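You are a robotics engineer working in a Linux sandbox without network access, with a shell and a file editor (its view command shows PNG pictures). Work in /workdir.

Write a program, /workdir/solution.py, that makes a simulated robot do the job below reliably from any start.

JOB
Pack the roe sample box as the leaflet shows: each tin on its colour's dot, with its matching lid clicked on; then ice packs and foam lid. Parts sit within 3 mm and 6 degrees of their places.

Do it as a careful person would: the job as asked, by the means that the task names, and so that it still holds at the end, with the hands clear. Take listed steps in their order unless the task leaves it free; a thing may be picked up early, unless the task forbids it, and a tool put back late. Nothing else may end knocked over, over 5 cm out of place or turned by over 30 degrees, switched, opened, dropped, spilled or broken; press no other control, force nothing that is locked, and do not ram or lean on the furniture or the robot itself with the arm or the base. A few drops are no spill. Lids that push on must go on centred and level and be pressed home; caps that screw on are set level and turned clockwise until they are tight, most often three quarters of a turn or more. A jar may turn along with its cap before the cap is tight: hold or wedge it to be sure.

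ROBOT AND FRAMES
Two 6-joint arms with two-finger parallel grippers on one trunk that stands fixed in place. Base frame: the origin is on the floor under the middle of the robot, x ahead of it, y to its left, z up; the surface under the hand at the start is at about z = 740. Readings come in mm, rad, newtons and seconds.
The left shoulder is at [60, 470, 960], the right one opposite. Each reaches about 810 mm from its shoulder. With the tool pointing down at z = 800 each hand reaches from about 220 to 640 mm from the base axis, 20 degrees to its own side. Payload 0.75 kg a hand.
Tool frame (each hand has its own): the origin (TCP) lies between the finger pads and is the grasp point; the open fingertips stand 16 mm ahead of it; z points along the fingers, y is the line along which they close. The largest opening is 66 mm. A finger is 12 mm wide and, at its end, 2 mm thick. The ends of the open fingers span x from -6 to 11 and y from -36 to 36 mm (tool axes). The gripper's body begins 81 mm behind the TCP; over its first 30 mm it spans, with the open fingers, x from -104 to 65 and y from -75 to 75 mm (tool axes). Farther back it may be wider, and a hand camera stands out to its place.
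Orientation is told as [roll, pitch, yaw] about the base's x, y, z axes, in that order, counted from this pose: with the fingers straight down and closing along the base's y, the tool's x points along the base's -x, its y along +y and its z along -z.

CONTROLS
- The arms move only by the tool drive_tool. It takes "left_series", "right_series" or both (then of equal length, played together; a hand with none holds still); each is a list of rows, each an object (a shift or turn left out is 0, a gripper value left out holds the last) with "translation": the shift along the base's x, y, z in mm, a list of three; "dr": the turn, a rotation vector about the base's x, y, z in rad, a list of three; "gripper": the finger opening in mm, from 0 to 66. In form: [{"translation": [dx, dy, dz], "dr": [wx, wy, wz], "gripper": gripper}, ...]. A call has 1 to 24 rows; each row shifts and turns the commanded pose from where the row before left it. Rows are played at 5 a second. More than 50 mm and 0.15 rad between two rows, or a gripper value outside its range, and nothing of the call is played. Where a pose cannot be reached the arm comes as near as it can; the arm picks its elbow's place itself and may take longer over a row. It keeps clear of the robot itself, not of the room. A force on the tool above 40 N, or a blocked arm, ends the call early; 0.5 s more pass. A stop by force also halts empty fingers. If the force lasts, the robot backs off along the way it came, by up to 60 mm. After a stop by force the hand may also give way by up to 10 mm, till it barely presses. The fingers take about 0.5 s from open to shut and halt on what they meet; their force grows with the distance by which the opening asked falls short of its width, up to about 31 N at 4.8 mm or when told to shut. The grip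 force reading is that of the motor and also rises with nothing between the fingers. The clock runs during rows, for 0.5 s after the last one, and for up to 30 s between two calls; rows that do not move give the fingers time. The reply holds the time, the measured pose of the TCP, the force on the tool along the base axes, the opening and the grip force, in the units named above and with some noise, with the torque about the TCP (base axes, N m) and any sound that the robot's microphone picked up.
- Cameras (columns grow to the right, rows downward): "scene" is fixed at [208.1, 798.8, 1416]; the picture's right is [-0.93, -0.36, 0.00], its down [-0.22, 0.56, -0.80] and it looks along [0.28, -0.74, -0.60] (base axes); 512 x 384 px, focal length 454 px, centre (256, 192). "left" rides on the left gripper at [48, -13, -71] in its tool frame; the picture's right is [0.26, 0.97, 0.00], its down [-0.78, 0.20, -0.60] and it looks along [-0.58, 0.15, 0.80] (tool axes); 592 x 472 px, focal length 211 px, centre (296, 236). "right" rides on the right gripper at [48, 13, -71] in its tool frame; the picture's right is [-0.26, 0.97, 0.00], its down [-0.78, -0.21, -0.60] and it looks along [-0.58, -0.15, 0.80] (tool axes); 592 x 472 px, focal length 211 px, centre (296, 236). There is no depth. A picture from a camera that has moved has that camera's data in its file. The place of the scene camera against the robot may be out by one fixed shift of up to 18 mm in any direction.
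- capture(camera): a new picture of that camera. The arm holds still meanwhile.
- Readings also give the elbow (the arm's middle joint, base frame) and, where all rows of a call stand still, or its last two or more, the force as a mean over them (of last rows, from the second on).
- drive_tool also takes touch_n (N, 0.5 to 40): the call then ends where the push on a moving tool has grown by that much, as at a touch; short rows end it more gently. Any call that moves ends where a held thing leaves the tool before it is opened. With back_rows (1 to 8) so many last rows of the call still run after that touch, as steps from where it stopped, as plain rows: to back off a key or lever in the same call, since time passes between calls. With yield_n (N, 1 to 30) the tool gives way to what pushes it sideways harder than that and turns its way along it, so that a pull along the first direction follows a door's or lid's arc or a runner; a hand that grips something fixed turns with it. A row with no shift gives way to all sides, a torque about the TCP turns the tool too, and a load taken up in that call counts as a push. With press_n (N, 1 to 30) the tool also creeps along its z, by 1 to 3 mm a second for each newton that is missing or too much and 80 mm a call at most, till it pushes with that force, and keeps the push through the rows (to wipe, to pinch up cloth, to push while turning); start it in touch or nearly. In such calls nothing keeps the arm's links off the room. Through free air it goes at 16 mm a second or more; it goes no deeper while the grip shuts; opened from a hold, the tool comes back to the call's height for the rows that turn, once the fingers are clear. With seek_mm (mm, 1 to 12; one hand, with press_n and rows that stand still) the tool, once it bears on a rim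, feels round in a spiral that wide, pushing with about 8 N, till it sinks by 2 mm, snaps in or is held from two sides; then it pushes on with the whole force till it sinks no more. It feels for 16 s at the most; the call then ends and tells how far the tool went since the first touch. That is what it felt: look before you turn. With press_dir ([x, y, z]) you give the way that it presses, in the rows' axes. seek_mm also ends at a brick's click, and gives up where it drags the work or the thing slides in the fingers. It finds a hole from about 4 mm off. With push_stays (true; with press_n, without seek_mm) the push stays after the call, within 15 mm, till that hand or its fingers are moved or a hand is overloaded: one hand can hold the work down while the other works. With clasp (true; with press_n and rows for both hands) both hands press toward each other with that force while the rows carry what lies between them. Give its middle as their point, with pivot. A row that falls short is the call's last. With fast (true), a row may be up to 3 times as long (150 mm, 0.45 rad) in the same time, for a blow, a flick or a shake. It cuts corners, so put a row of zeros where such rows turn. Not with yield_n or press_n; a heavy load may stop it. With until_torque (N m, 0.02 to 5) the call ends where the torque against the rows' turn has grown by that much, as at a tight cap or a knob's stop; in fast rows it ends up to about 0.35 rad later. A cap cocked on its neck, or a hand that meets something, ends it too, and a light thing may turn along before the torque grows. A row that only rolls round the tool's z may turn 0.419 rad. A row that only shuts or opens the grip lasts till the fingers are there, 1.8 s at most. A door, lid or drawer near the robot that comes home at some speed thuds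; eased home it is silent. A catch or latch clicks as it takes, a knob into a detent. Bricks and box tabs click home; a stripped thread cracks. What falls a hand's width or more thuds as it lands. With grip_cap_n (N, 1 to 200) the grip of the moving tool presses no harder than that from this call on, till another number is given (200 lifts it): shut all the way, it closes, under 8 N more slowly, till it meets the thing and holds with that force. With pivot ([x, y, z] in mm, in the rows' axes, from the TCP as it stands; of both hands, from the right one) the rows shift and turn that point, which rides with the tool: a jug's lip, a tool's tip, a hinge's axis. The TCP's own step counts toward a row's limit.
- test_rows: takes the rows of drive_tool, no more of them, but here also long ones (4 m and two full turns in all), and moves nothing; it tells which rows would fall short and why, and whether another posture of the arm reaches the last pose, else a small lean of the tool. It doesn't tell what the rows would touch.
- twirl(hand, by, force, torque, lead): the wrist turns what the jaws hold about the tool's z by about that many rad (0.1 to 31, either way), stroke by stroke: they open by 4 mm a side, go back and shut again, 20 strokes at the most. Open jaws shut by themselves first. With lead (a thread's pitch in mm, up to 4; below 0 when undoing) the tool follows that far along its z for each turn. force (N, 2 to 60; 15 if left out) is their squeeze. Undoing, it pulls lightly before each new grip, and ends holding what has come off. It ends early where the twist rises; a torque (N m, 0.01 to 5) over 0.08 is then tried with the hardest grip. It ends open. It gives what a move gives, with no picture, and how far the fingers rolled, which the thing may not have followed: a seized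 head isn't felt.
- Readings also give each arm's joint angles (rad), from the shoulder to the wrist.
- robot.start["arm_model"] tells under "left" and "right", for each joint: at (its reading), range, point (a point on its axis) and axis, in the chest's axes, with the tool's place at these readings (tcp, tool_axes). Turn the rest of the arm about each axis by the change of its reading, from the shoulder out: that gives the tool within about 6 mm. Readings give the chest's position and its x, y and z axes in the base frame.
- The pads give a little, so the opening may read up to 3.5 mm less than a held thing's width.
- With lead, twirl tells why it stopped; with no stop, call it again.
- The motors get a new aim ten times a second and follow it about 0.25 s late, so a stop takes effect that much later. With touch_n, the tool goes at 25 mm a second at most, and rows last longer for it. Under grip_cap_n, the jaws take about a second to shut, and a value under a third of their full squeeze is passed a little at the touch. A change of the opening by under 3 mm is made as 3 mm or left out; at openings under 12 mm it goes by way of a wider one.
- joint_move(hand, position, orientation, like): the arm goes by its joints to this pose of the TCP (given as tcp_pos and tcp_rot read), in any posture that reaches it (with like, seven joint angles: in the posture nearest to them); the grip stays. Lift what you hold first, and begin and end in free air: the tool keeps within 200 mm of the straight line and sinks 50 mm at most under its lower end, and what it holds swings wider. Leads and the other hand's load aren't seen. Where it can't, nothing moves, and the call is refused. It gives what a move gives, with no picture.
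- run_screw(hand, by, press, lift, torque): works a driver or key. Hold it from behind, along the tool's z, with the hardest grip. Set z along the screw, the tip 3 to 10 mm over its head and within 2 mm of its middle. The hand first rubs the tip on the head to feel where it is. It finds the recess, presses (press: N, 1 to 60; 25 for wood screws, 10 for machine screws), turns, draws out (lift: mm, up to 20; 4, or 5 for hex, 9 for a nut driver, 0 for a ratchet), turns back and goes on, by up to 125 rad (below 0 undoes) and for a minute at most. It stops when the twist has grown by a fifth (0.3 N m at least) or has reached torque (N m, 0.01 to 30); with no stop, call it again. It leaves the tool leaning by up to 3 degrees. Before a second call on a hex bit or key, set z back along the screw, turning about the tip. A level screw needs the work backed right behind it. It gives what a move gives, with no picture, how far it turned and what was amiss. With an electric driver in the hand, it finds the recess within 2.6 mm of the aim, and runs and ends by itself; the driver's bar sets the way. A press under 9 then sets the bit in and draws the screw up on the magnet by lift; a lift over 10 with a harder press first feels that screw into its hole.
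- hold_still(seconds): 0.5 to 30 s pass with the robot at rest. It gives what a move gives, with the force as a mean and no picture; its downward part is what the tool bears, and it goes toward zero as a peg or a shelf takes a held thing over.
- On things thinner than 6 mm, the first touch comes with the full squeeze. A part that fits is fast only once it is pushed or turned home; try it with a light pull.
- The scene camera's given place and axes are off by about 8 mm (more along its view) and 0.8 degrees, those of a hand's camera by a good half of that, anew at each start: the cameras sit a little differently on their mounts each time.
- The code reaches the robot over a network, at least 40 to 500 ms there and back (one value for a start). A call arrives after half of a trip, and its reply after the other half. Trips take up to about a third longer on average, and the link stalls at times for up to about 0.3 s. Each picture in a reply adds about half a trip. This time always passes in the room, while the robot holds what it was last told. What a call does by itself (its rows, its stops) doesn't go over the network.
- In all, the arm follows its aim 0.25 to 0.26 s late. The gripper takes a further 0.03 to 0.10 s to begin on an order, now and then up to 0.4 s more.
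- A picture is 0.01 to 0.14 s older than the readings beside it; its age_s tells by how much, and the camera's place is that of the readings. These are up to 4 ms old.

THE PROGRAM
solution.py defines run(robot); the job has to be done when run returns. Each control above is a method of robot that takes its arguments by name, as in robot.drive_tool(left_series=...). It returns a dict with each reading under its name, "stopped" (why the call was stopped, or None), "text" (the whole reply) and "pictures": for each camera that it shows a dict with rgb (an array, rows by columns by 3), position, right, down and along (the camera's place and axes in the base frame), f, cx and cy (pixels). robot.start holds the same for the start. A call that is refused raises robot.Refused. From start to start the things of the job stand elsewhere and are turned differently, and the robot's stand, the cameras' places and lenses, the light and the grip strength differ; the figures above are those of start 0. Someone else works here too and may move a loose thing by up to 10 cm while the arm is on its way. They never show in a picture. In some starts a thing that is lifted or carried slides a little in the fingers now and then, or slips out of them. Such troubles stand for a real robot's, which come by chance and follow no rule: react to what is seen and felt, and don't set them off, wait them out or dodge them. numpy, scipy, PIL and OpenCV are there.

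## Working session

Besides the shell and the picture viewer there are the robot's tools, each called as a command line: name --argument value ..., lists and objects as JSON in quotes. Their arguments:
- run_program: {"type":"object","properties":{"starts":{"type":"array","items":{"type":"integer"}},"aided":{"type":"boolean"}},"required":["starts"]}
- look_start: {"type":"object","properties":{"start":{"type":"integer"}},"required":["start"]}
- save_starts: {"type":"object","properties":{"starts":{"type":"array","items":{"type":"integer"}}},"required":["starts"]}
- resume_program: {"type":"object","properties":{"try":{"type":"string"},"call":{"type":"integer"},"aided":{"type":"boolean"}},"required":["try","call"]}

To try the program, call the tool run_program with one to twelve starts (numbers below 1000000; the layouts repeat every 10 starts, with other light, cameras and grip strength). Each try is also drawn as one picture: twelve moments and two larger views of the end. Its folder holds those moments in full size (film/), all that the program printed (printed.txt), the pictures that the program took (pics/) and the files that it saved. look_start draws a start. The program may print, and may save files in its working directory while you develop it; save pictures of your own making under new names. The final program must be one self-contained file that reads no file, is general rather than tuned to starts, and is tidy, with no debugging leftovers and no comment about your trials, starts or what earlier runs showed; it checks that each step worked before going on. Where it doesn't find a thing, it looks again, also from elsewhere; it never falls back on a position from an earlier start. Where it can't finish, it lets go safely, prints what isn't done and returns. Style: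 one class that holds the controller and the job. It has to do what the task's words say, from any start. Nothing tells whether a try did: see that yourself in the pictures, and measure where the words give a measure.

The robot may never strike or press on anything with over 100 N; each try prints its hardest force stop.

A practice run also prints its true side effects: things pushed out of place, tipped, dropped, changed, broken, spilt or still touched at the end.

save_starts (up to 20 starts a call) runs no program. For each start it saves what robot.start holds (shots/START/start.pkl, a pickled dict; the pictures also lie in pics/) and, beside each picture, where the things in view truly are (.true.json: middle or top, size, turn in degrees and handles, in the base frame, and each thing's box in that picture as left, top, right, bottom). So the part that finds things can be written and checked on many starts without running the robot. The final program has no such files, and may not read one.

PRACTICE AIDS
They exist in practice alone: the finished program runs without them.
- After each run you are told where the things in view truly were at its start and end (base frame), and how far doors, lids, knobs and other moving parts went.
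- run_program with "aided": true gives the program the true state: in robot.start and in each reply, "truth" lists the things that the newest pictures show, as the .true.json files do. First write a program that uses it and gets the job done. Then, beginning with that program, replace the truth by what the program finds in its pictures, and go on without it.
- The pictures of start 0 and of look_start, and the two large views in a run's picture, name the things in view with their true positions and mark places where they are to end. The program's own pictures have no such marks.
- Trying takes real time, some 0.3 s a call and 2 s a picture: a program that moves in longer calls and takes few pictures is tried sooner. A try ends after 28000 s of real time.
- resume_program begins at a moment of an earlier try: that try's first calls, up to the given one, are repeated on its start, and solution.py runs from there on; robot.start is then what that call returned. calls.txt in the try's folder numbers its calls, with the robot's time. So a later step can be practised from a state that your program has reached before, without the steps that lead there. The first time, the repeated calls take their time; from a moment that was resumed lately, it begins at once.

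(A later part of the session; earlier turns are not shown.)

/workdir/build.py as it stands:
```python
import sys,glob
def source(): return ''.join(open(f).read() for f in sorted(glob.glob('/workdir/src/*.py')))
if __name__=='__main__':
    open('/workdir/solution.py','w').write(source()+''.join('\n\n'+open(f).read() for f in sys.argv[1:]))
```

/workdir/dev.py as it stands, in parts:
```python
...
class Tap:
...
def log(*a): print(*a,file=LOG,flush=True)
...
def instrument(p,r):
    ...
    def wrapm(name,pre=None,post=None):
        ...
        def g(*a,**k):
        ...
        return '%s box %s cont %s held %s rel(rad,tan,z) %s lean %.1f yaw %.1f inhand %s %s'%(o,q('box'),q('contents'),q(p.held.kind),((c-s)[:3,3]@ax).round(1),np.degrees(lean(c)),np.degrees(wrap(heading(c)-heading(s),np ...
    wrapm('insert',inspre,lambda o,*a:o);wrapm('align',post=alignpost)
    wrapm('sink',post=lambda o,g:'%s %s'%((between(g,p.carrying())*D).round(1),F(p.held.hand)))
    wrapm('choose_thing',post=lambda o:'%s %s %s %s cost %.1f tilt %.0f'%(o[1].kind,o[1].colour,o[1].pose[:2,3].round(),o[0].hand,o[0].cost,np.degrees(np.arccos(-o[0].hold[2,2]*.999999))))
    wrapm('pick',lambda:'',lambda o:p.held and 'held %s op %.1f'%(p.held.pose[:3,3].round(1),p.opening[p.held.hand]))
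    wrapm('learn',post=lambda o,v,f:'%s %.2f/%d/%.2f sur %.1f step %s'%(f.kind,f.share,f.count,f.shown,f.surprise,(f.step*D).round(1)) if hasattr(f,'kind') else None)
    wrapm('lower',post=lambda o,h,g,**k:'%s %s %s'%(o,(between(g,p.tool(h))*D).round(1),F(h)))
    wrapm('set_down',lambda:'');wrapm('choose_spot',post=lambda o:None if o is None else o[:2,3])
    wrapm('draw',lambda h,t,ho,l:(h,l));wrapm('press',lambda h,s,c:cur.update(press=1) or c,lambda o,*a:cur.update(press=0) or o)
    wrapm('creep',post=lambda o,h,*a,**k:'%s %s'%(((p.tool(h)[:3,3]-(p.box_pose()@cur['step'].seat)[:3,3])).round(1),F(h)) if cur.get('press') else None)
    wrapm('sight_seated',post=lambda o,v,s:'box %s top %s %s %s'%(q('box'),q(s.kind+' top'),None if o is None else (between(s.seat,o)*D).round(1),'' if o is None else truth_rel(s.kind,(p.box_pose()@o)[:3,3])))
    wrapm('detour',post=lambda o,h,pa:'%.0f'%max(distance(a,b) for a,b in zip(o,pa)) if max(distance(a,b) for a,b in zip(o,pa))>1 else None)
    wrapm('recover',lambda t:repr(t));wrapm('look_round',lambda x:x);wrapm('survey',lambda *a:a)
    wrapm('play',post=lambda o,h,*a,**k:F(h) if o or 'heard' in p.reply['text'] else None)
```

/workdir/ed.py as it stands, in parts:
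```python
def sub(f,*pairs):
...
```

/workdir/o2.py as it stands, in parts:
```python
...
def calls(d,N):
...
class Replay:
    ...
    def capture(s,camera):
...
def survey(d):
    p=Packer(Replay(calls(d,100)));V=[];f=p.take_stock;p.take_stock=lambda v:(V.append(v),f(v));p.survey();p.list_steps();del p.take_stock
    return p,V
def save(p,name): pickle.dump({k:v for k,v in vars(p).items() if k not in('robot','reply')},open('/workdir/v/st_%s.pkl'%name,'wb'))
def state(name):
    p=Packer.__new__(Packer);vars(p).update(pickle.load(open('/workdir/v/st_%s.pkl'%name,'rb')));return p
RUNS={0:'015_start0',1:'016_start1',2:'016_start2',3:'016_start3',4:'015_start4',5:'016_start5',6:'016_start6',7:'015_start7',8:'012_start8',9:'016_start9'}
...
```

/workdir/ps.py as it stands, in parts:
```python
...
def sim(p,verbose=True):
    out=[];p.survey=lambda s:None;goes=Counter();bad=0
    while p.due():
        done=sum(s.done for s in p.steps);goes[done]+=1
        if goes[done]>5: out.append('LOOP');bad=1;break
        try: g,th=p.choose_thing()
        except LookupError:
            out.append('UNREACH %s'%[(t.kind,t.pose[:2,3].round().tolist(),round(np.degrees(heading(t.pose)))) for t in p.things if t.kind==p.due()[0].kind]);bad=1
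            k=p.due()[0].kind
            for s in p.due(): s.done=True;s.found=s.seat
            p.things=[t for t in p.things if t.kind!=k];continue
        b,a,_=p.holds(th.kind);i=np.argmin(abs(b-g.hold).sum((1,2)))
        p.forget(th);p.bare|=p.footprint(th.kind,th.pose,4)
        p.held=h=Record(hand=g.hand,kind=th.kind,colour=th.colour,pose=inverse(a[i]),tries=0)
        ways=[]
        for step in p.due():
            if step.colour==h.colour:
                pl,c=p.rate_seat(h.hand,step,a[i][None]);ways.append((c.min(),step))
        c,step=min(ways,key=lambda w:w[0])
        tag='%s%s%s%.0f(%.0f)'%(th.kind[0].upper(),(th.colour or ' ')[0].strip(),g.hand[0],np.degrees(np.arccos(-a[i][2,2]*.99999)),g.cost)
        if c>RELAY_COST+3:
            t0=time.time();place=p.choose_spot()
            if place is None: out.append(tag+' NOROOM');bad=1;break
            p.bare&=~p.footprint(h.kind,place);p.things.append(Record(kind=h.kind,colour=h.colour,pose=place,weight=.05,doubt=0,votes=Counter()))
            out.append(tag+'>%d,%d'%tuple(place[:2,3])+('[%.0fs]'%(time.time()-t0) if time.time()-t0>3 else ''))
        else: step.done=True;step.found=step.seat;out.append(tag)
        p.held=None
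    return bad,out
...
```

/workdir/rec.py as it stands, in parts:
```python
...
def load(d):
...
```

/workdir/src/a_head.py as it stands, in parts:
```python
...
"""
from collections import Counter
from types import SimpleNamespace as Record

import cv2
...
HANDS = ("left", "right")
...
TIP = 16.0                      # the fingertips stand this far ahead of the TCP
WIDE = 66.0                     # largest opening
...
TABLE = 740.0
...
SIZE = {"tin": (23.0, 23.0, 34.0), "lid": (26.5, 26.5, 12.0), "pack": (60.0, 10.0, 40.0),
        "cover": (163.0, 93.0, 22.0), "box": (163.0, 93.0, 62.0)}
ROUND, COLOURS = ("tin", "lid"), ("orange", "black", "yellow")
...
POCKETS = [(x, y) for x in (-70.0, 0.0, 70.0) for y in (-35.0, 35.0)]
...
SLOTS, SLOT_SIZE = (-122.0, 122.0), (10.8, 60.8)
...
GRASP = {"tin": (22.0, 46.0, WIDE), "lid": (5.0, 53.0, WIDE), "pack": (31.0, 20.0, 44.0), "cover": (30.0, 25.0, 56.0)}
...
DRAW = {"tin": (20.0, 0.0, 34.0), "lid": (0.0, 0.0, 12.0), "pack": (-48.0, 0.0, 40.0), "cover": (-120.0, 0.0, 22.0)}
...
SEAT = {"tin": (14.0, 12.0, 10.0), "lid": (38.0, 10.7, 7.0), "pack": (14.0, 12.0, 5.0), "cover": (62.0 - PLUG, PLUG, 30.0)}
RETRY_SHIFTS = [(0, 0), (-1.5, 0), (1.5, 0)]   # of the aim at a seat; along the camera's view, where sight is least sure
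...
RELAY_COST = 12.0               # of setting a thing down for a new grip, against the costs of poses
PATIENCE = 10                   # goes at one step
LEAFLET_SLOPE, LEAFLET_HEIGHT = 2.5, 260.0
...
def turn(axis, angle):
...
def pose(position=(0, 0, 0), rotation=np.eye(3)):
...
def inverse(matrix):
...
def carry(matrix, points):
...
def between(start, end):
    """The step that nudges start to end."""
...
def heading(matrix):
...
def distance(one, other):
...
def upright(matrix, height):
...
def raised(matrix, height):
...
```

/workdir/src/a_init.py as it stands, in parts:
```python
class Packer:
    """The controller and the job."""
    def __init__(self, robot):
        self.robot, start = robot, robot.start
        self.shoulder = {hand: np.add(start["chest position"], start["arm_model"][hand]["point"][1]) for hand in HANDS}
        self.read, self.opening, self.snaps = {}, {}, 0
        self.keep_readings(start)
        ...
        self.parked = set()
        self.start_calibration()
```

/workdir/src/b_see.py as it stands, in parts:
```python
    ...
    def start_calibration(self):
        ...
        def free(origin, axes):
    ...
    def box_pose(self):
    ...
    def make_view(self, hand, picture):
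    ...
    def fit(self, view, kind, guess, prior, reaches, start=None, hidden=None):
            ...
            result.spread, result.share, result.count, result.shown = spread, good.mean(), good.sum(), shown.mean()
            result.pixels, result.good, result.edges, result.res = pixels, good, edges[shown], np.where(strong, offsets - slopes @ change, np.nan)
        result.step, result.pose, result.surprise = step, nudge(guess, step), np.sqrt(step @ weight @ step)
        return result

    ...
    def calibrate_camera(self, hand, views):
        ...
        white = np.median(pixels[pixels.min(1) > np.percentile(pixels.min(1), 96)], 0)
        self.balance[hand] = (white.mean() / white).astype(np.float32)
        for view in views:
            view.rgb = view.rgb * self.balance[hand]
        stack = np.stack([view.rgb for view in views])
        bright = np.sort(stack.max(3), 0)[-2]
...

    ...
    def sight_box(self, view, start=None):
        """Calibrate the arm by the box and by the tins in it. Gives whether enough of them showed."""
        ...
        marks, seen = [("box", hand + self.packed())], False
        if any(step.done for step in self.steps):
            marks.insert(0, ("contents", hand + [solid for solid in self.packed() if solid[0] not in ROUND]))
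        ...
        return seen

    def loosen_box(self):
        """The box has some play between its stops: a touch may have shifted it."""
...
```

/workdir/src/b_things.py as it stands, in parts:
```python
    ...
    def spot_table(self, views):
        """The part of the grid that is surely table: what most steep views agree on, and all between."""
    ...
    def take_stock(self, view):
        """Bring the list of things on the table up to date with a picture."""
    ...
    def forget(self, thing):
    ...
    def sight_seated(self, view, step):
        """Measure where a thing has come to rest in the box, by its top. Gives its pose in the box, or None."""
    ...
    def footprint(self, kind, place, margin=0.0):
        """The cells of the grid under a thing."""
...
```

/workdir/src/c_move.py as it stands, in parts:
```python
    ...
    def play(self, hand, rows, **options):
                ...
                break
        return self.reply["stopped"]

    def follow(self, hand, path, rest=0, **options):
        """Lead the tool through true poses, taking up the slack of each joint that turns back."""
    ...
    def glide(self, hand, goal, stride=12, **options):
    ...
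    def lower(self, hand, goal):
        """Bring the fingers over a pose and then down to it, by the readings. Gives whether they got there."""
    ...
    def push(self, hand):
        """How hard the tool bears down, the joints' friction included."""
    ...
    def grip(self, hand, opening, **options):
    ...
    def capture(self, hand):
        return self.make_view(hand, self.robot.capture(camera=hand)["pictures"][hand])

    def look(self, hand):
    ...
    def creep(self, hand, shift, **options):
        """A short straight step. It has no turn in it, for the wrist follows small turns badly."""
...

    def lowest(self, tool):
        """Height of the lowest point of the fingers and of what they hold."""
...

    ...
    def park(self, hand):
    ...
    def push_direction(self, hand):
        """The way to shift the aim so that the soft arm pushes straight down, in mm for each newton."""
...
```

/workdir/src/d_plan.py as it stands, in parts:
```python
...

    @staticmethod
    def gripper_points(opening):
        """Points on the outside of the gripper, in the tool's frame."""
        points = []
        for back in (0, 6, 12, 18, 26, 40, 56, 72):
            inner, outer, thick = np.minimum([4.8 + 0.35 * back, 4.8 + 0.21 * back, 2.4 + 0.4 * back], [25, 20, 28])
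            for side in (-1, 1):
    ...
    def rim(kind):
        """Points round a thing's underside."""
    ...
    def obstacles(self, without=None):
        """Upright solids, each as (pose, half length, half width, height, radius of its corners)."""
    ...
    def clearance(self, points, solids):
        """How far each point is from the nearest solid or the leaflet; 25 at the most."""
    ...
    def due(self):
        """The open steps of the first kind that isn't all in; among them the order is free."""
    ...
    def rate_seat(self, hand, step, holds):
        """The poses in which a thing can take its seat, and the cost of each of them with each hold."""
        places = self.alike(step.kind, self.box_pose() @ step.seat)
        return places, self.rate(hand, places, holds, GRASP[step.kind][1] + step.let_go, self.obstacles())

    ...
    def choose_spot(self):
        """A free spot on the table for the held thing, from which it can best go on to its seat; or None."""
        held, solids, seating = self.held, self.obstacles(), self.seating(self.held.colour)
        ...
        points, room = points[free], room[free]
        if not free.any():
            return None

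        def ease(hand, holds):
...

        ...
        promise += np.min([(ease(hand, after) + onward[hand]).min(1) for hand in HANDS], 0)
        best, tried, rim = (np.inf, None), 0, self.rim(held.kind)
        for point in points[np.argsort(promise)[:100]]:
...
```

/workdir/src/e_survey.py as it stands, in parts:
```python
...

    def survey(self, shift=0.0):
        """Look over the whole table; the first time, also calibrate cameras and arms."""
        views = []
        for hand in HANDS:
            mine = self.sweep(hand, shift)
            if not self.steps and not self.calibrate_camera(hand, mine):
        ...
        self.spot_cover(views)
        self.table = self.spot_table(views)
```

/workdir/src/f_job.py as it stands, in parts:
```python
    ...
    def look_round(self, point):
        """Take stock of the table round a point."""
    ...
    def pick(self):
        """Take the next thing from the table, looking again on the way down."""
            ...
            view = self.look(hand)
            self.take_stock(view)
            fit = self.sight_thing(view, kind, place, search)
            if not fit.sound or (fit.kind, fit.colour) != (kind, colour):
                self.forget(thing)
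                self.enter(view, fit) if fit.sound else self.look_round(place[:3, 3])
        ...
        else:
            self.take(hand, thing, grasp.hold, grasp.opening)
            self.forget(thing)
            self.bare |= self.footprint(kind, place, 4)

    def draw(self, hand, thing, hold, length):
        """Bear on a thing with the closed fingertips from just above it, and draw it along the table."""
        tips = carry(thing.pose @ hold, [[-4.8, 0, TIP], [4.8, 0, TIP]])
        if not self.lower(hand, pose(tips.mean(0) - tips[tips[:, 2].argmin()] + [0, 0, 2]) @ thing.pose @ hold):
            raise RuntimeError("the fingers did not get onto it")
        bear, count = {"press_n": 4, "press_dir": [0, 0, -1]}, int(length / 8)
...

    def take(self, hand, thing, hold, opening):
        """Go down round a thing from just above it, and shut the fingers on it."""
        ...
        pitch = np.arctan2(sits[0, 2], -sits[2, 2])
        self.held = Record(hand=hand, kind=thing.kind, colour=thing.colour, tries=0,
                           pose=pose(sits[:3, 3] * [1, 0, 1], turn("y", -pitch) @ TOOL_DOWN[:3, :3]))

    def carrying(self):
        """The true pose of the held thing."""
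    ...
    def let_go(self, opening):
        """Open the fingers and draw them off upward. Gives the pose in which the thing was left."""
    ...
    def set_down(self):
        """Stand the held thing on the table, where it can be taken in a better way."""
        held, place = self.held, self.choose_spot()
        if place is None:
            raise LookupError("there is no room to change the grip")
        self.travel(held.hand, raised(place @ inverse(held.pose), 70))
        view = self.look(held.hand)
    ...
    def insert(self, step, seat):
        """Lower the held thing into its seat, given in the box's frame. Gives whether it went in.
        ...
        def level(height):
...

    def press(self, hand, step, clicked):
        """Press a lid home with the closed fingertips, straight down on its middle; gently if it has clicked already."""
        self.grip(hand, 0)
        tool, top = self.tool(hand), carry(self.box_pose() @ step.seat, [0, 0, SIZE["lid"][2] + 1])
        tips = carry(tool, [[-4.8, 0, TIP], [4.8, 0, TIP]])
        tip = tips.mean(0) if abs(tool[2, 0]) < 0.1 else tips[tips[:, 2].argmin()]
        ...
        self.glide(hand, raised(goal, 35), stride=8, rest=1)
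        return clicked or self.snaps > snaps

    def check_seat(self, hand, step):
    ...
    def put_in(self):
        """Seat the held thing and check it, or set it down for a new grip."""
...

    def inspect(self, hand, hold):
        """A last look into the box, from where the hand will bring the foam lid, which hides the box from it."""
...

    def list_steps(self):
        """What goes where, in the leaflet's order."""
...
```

View /workdir/v/a.png

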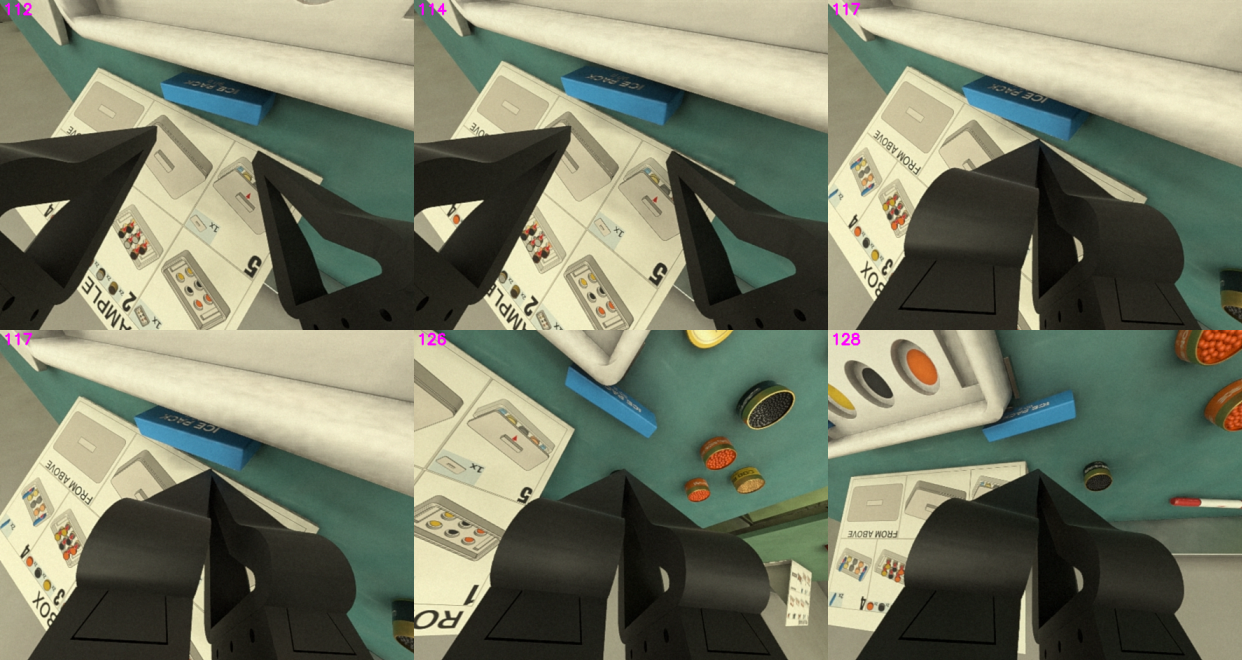

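```bash
cd /workdir && cat > /tmp/e.py <<'E'
from ed import *
sub('b_see.py',('''            result.pixels, result.good, result.edges, result.res = pixels, good, edges[shown], np.where(strong, offsets - slopes @ change, np.nan)
''',''),
('''        self.balance[hand] = (white.mean() / white).astype(np.float32)
        for view in views:
            view.rgb = view.rgb * self.balance[hand]
''','''        gain = (white.mean() / white).astype(np.float32)
        self.balance[hand] = self.balance[hand] * gain
        for view in views:
            view.rgb = view.rgb * gain
'''),
('if any(step.done for step in self.steps):','if any(step.done and step.kind in ROUND for step in self.steps):'))
sub('build.py',("def source(): return ''.join(open(f).read() for f in sorted(glob.glob('/workdir/src/*.py')))",
'''def source(dev=True):
    s=''.join(open(f).read() for f in sorted(glob.glob('/workdir/src/*.py')));k="spread, good.mean(), good.sum(), shown.mean()\\n";assert s.count(k)==1
    return s.replace(k,k+"            result.pixels, result.good, result.edges, result.res = pixels, good, edges[shown], np.where(strong, offsets - slopes @ change, np.nan)\\n") if dev else s'''),
 ("write(source()+","write(source(len(sys.argv)>1)+"))
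sub('a_head.py',('PATIENCE = 10                   # goes at one step','PATIENCE = 20                   # goes at taking or placing for one step'))
sub('a_init.py',('        self.start_calibration()\n','        self.start_calibration()\n'))
sub('c_move.py',('''                break
        return self.reply["stopped"]
''','''                break
        if self.slipped():
            raise RuntimeError("it slipped out of the fingers")
        return self.reply["stopped"]

    def slipped(self):
        return self.held is not None and self.opening[self.held.hand] < GRASP[self.held.kind][1] - 6
'''),
('''        return self.make_view(hand, self.robot.capture(camera=hand)["pictures"][hand])
''','''        reply = self.robot.capture(camera=hand)
        self.snaps += "snap" in reply["text"]
        return self.make_view(hand, reply["pictures"][hand])
'''))
sub('d_plan.py',('''from which it can best go on to its seat; or None."""''','''from which it can best go on to its seat; else where it came from."""'''),
 ('''        if not free.any():
            return None
''','''        if not free.any():
            return held.origin
'''),('best, tried, rim = (np.inf, None), 0','best, tried, rim = (np.inf, held.origin), 0'))
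sub('e_survey.py',('''    def survey(self, shift=0.0):
        """Look over the whole table; the first time, also calibrate cameras and arms."""
        views = []
        for hand in HANDS:
''','''    def survey(self, shift):
        """Look over the whole table; the first time, also calibrate cameras and arms, and list the steps."""
        views = []
        if not self.steps:
            self.start_calibration()
        for hand in HANDS:
            if self.opening[hand] < WIDE - 1:
                self.grip(hand, WIDE)
'''),
('''        self.table = self.spot_table(views)
''','''        self.table = self.spot_table(views)
        self.steps = self.steps or self.list_steps()

    def list_steps(self):
        """What goes where, in the leaflet's order."""
        seats = [(kind, self.dots[pocket], pose([*pocket, SEAT[kind][0]])) for kind in ROUND for pocket in POCKETS]
        seats += [("pack", None, pose([x, 0, SEAT["pack"][0]], turn("z", np.pi / 2))) for x in SLOTS]
        seats += [("cover", None, pose([0, 0, SEAT["cover"][0]]))]
        return [Record(kind=kind, colour=colour, seat=seat, gate=SEAT[kind][1], let_go=SEAT[kind][2],
                       found=None, presses=0, done=False) for kind, colour, seat in seats]
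'''))
sub('f_job.py',('''        if place is None:
            raise LookupError("there is no room to change the grip")
''',''),
('''        self.take_stock(view)
        self.glide(held.hand, raised(place @ inverse(held.pose), 12)''','''        self.take_stock(view)
        if self.clearance(carry(place, self.rim(held.kind)), self.obstacles()).min() < 5:
            raise RuntimeError("something is in the way")
        self.glide(held.hand, raised(place @ inverse(held.pose), 12)'''),
('''            self.take(hand, thing, grasp.hold, grasp.opening)
            self.forget(thing)
''','''            thing.origin = place
            self.take(hand, thing, grasp.hold, grasp.opening)
            self.forget(thing)
'''),
('colour=thing.colour, tries=0,','colour=thing.colour, origin=thing.origin, tries=0,'),
('''        return clicked or self.snaps > snaps
''','''        step.presses += 1
        return clicked or self.snaps > snaps or step.presses > 4
'''),
('gently if it has clicked already."""','gently if it has clicked already.\n\n        Gives whether it is home: it has clicked, or it has borne the full force again and again.\n        """'))
between('f_job.py','    def list_steps(self):',None,'''    def go_on(self, go):
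        """Do what comes next. A RuntimeError tells of a mishap after which it is worth going on."""
        if not self.steps:
            self.survey((0.0, 1.0, -1.0)[go % 3])
        elif self.slipped():
            place, self.held = self.carrying(), None
            self.look_round(upright(place, TABLE)[:3, 3])
        elif self.held:
            self.put_in()
        else:
            self.pick()

    def pack(self):
        """Go through the steps. A LookupError tells that the job can't be finished."""
        goes, mishap = Counter(), "no way to its seat was found"
        while not self.steps or self.due():
            stage = sum(not step.done for step in self.steps)
            if goes[stage] >= (PATIENCE if self.steps else 3):
                raise LookupError(mishap)
            try:
                self.go_on(goes[stage])
            except RuntimeError as trouble:
                mishap = trouble
            goes[stage] += 1

    def wind_up(self):
        """Set down whatever is still held, and take the hands clear."""
        for _ in range(4):
            with suppress(RuntimeError, self.robot.Refused):
                if self.slipped():
                    self.held = None
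                if self.held:
                    self.set_down()
                for hand in sorted(set(HANDS) - self.parked):
                    self.park(hand)

    def work(self):
        """The whole job; where it can't be finished, leave things safe and tell what is left."""
        try:
            self.pack()
        except (LookupError, self.robot.Refused) as trouble:
            left = [f"{step.colour or ''} {NAMES[step.kind]}".strip() for step in self.steps if not step.done]
            print(f"Not packed: {', '.join(left) or 'everything'} ({trouble})")
        self.wind_up()


def run(robot):
    Packer(robot).work()
''')
sub('a_head.py',('from collections import Counter\n','from collections import Counter\nfrom contextlib import suppress\n'),
 ('MARK = ','NAMES = {"tin": "tin", "lid": "tin lid", "pack": "ice pack", "cover": "foam lid"}\nMARK = '))
sub('dev.py',("wrapm('recover',lambda t:repr(t));","""g0=p.go_on
    def go_on(go):
        try: g0(go)
        except RuntimeError as e: log(r.n,'recover',repr(e));raise
    p.go_on=go_on
    """))
sub('o2.py',('p.survey();p.list_steps();','p.survey(0.0);'))
sub('ps.py',('pose=inverse(a[i]),tries=0)','pose=inverse(a[i]),tries=0,origin=g.place)'),
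 ('        b,a,_=p.holds','''        if g.draw:
            p.bare|=p.footprint(th.kind,th.pose,4);th.pose=g.place@pose([-g.draw,0,0]);out.append('DRAW%s%d'%(th.kind,g.draw));continue
        b,a,_=p.holds'''))
E
PYTHONPATH=/workdir python3 /tmp/e.py && grep -l "snap" /dev/null; python3 - <<'E'
import pickle,glob,collections
c=collections.Counter()
for d in glob.glob('/workdir/runs/016*'):
    f=open(d+'/calls.pkl','rb');s=pickle.load(f)
    c['start','snap' in s['text']]+=1
    while True:
        try: n,k,r=pickle.load(f)
        except Exception: break
        for l in r['text'].split('\n'):
            if 'heard' in l: c[n,l]+=1
        if n=='capture': t=r['text']
print(c);print(t)
E
python3 build.py dev.py x4.py && cat x4.py && python3 -c "import solution" && rm -f log.txt; python3 ps.py 3
```

```text
Counter({('drive_tool', 'heard: snap'): 30, ('start', False): 6})
taken
def run(robot):
    import traceback
    r=Tap(robot);p=Packer(r);instrument(p,r)
    try: p.work()
    except Exception as e: log(traceback.format_exc());print(r.n,repr(e))
    print(r.n,'done',sum(s.done for s in p.steps))
3 0 16 Tol10(2) Tol25(2) Tbl20(3) Tyr35(4) Tbl35(4) Tyl25(7) Lol10(2) Lol20(3) Lbl15(3) Lbl30(5) Lyl45(6) Lyl30(7) Pr10(3) DRAWpack180 Pl25(6) Cr40(3)
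```

```bash
cd /workdir && cat > /tmp/e.py <<'E'
from ed import *
sub('c_move.py',('''        reply = self.robot.capture(camera=hand)
        self.snaps += "snap" in reply["text"]
        return self.make_view(hand, reply["pictures"][hand])
''','''        return self.make_view(hand, self.robot.capture(camera=hand)["pictures"][hand])
'''))
between('f_job.py','    def press(self','    def inspect(self','''    def press(self, hand, step):
        """Press a lid home with the closed fingertips, straight down on its middle; gently if it has clicked already."""
        self.grip(hand, 0)
        tool, top = self.tool(hand), carry(self.box_pose() @ step.seat, [0, 0, SIZE["lid"][2] + 1])
        goal = pose(top - self.fingertip(tool)) @ tool
        self.glide(hand, raised(goal, 12), stride=8, rest=1)
        self.glide(hand, raised(goal, -2), stride=5, rest=1)
        way, pushed, snaps = self.push_direction(hand), 0.0, self.snaps
        for force in (12, 18, 23) if snaps > step.snaps else (12, 18, 23, 27, 30, 33, 36):
            more = np.clip(min(force - self.push(hand), 37 - np.linalg.norm(self.reply[hand + "_wrist_force"])), 0, 8)
            stop = self.creep(hand, way * more)
            pushed = 0.0 if stop else pushed + more
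            if stop or self.snaps > snaps:
                break
        self.creep(hand, -way * pushed)
        self.loosen_box()
        self.glide(hand, raised(goal, 35), stride=8, rest=1)
        step.presses += 1

    def check_seat(self, hand, step):
        """See how a thing that was let go has come to rest in the box. Gives whether it sits well."""
        seen = False
        for rise in (45, 70, 95):
            if np.linalg.norm(between(self.tool(hand), raised(step.release, rise))[:3]) > 15:
                self.glide(hand, raised(step.release, rise), rest=1)
            view = self.look(hand)
            self.sight_box(view)
            found = self.sight_seated(view, step)
            if found is not None:
                step.found, seen = found, True
                proud = carry(found, self.rim(step.kind))[:, 2].max() - step.seat[2, 3]
                if distance(found, step.seat) < 4.5 and proud < step.gate / 2:
                    return True
        if not seen:
            raise LookupError("it does not show in its seat")
        return False

    def put_in(self):
        """Seat the held thing and let go of it, or set it down for a new grip."""
        held, ways = self.held, []
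        for step in self.due():
            if step.colour == held.colour:
                places, costs = self.rate_seat(held.hand, step, inverse(held.pose)[None])
                ways.append((costs.min(), step, places[costs.argmin()]))
        cost, step, place = min(ways, key=lambda way: way[0])
        if cost > RELAY_COST + 3 or held.tries == len(RETRY_SHIFTS):
            return self.set_down()
        seat, step.snaps = inverse(self.box_pose()) @ place @ pose([*RETRY_SHIFTS[held.tries], 0]), self.snaps
        held.tries += 1
        if not self.insert(step, seat):
            raise RuntimeError("it did not go in")
        step.thing, step.release, step.found = held, self.tool(held.hand), step.seat
        self.let_go(step.opening)

    def secure(self, step):
        """Check a thing that was let go in the box and press a lid home. What doesn't sit well is taken again.

        A lid is home when it has clicked, or when it has borne the full force many times and sits well.
        """
        thing = step.thing
        if self.check_seat(thing.hand, step):
            if step.kind == "lid":
                self.press(thing.hand, step)
            if step.kind != "lid" or self.snaps > step.snaps or step.presses > 4:
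                step.found, step.done = step.seat, True
                return
            if step.presses != 3:
                raise RuntimeError("it did not click")
        hold, left = inverse(thing.pose), step.release @ thing.pose
        place = pose(carry(self.box_pose(), step.found[:3, 3]), turn("z", heading(left)))
        self.grip(thing.hand, step.opening)
        self.glide(thing.hand, raised(place @ hold, 22), stride=8, rest=1)
        self.take(thing.hand, Record(**{**vars(thing), "pose": place}), hold, step.opening)
        step.found = None
        raise RuntimeError("it did not sit well")

''')
sub('f_job.py',('''        tips = carry(thing.pose @ hold, [[-4.8, 0, TIP], [4.8, 0, TIP]])
        if not self.lower(hand, pose(tips.mean(0) - tips[tips[:, 2].argmin()] + [0, 0, 2]) @ thing.pose @ hold):
''','''        tool = thing.pose @ hold
        if not self.lower(hand, raised(pose(carry(thing.pose, DRAW[thing.kind]) - self.fingertip(tool)) @ tool, 2)):
'''),
('''        elif self.held:
            self.put_in()
''','''        elif self.held:
            self.put_in()
        elif unchecked := [step for step in self.due() if step.found is not None]:
            self.secure(unchecked[0])
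'''))
sub('c_move.py',('''    def lowest(self''','''    @staticmethod
    def fingertip(tool):
        """The point with which the closed fingertips bear on something level."""
        return carry(tool, [0 if abs(tool[2, 0]) < 0.1 else -np.copysign(4.8, tool[2, 0]), 0, TIP])

    def lowest(self'''))
sub('e_survey.py',('let_go=SEAT[kind][2],','opening=GRASP[kind][1] + SEAT[kind][2],'))
sub('d_plan.py',('GRASP[step.kind][1] + step.let_go','step.opening'))
sub('a_head.py',('PATIENCE = 20                   # goes at taking or placing for one step','PATIENCE = 24                   # goes at taking, placing or checking, for one step'))
sub('dev.py',("lambda h,s,c:cur.update(press=1) or c,lambda o,*a:cur.update(press=0) or o)","lambda h,s:cur.update(press=1) or p.snaps>s.snaps,lambda o,h,s:cur.update(press=0) or ('clicked' if p.snaps>s.snaps else 'False'))"))
sub('o2.py',("def state(name):\n    p=Packer.__new__(Packer);vars(p).update(pickle.load(open('/workdir/v/st_%s.pkl'%name,'rb')));return p","def state(name):\n    p=Packer.__new__(Packer);vars(p).update(pickle.load(open('/workdir/v/st_%s.pkl'%name,'rb')));p.steps=p.list_steps();return p"))
E
PYTHONPATH=/workdir python3 /tmp/e.py && grep -n "let_go" src/*.py; python3 build.py dev.py x4.py && python3 -c "import solution" && rm -f log.txt; python3 ps.py 3
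```

```text
src/f_job.py:92:    def let_go(self, opening):
src/f_job.py:113:        place = upright(self.let_go(GRASP[held.kind][2]), TABLE)
src/f_job.py:215:        self.let_go(step.opening)
3 0 16 Tol10(2) Tol25(2) Tbl20(3) Tyr35(4) Tbl35(4) Tyl25(7) Lol10(2) Lol20(3) Lbl15(3) Lbl30(5) Lyl45(6) Lyl30(7) Pr10(3) DRAWpack180 Pl25(6) Cr40(3)
```

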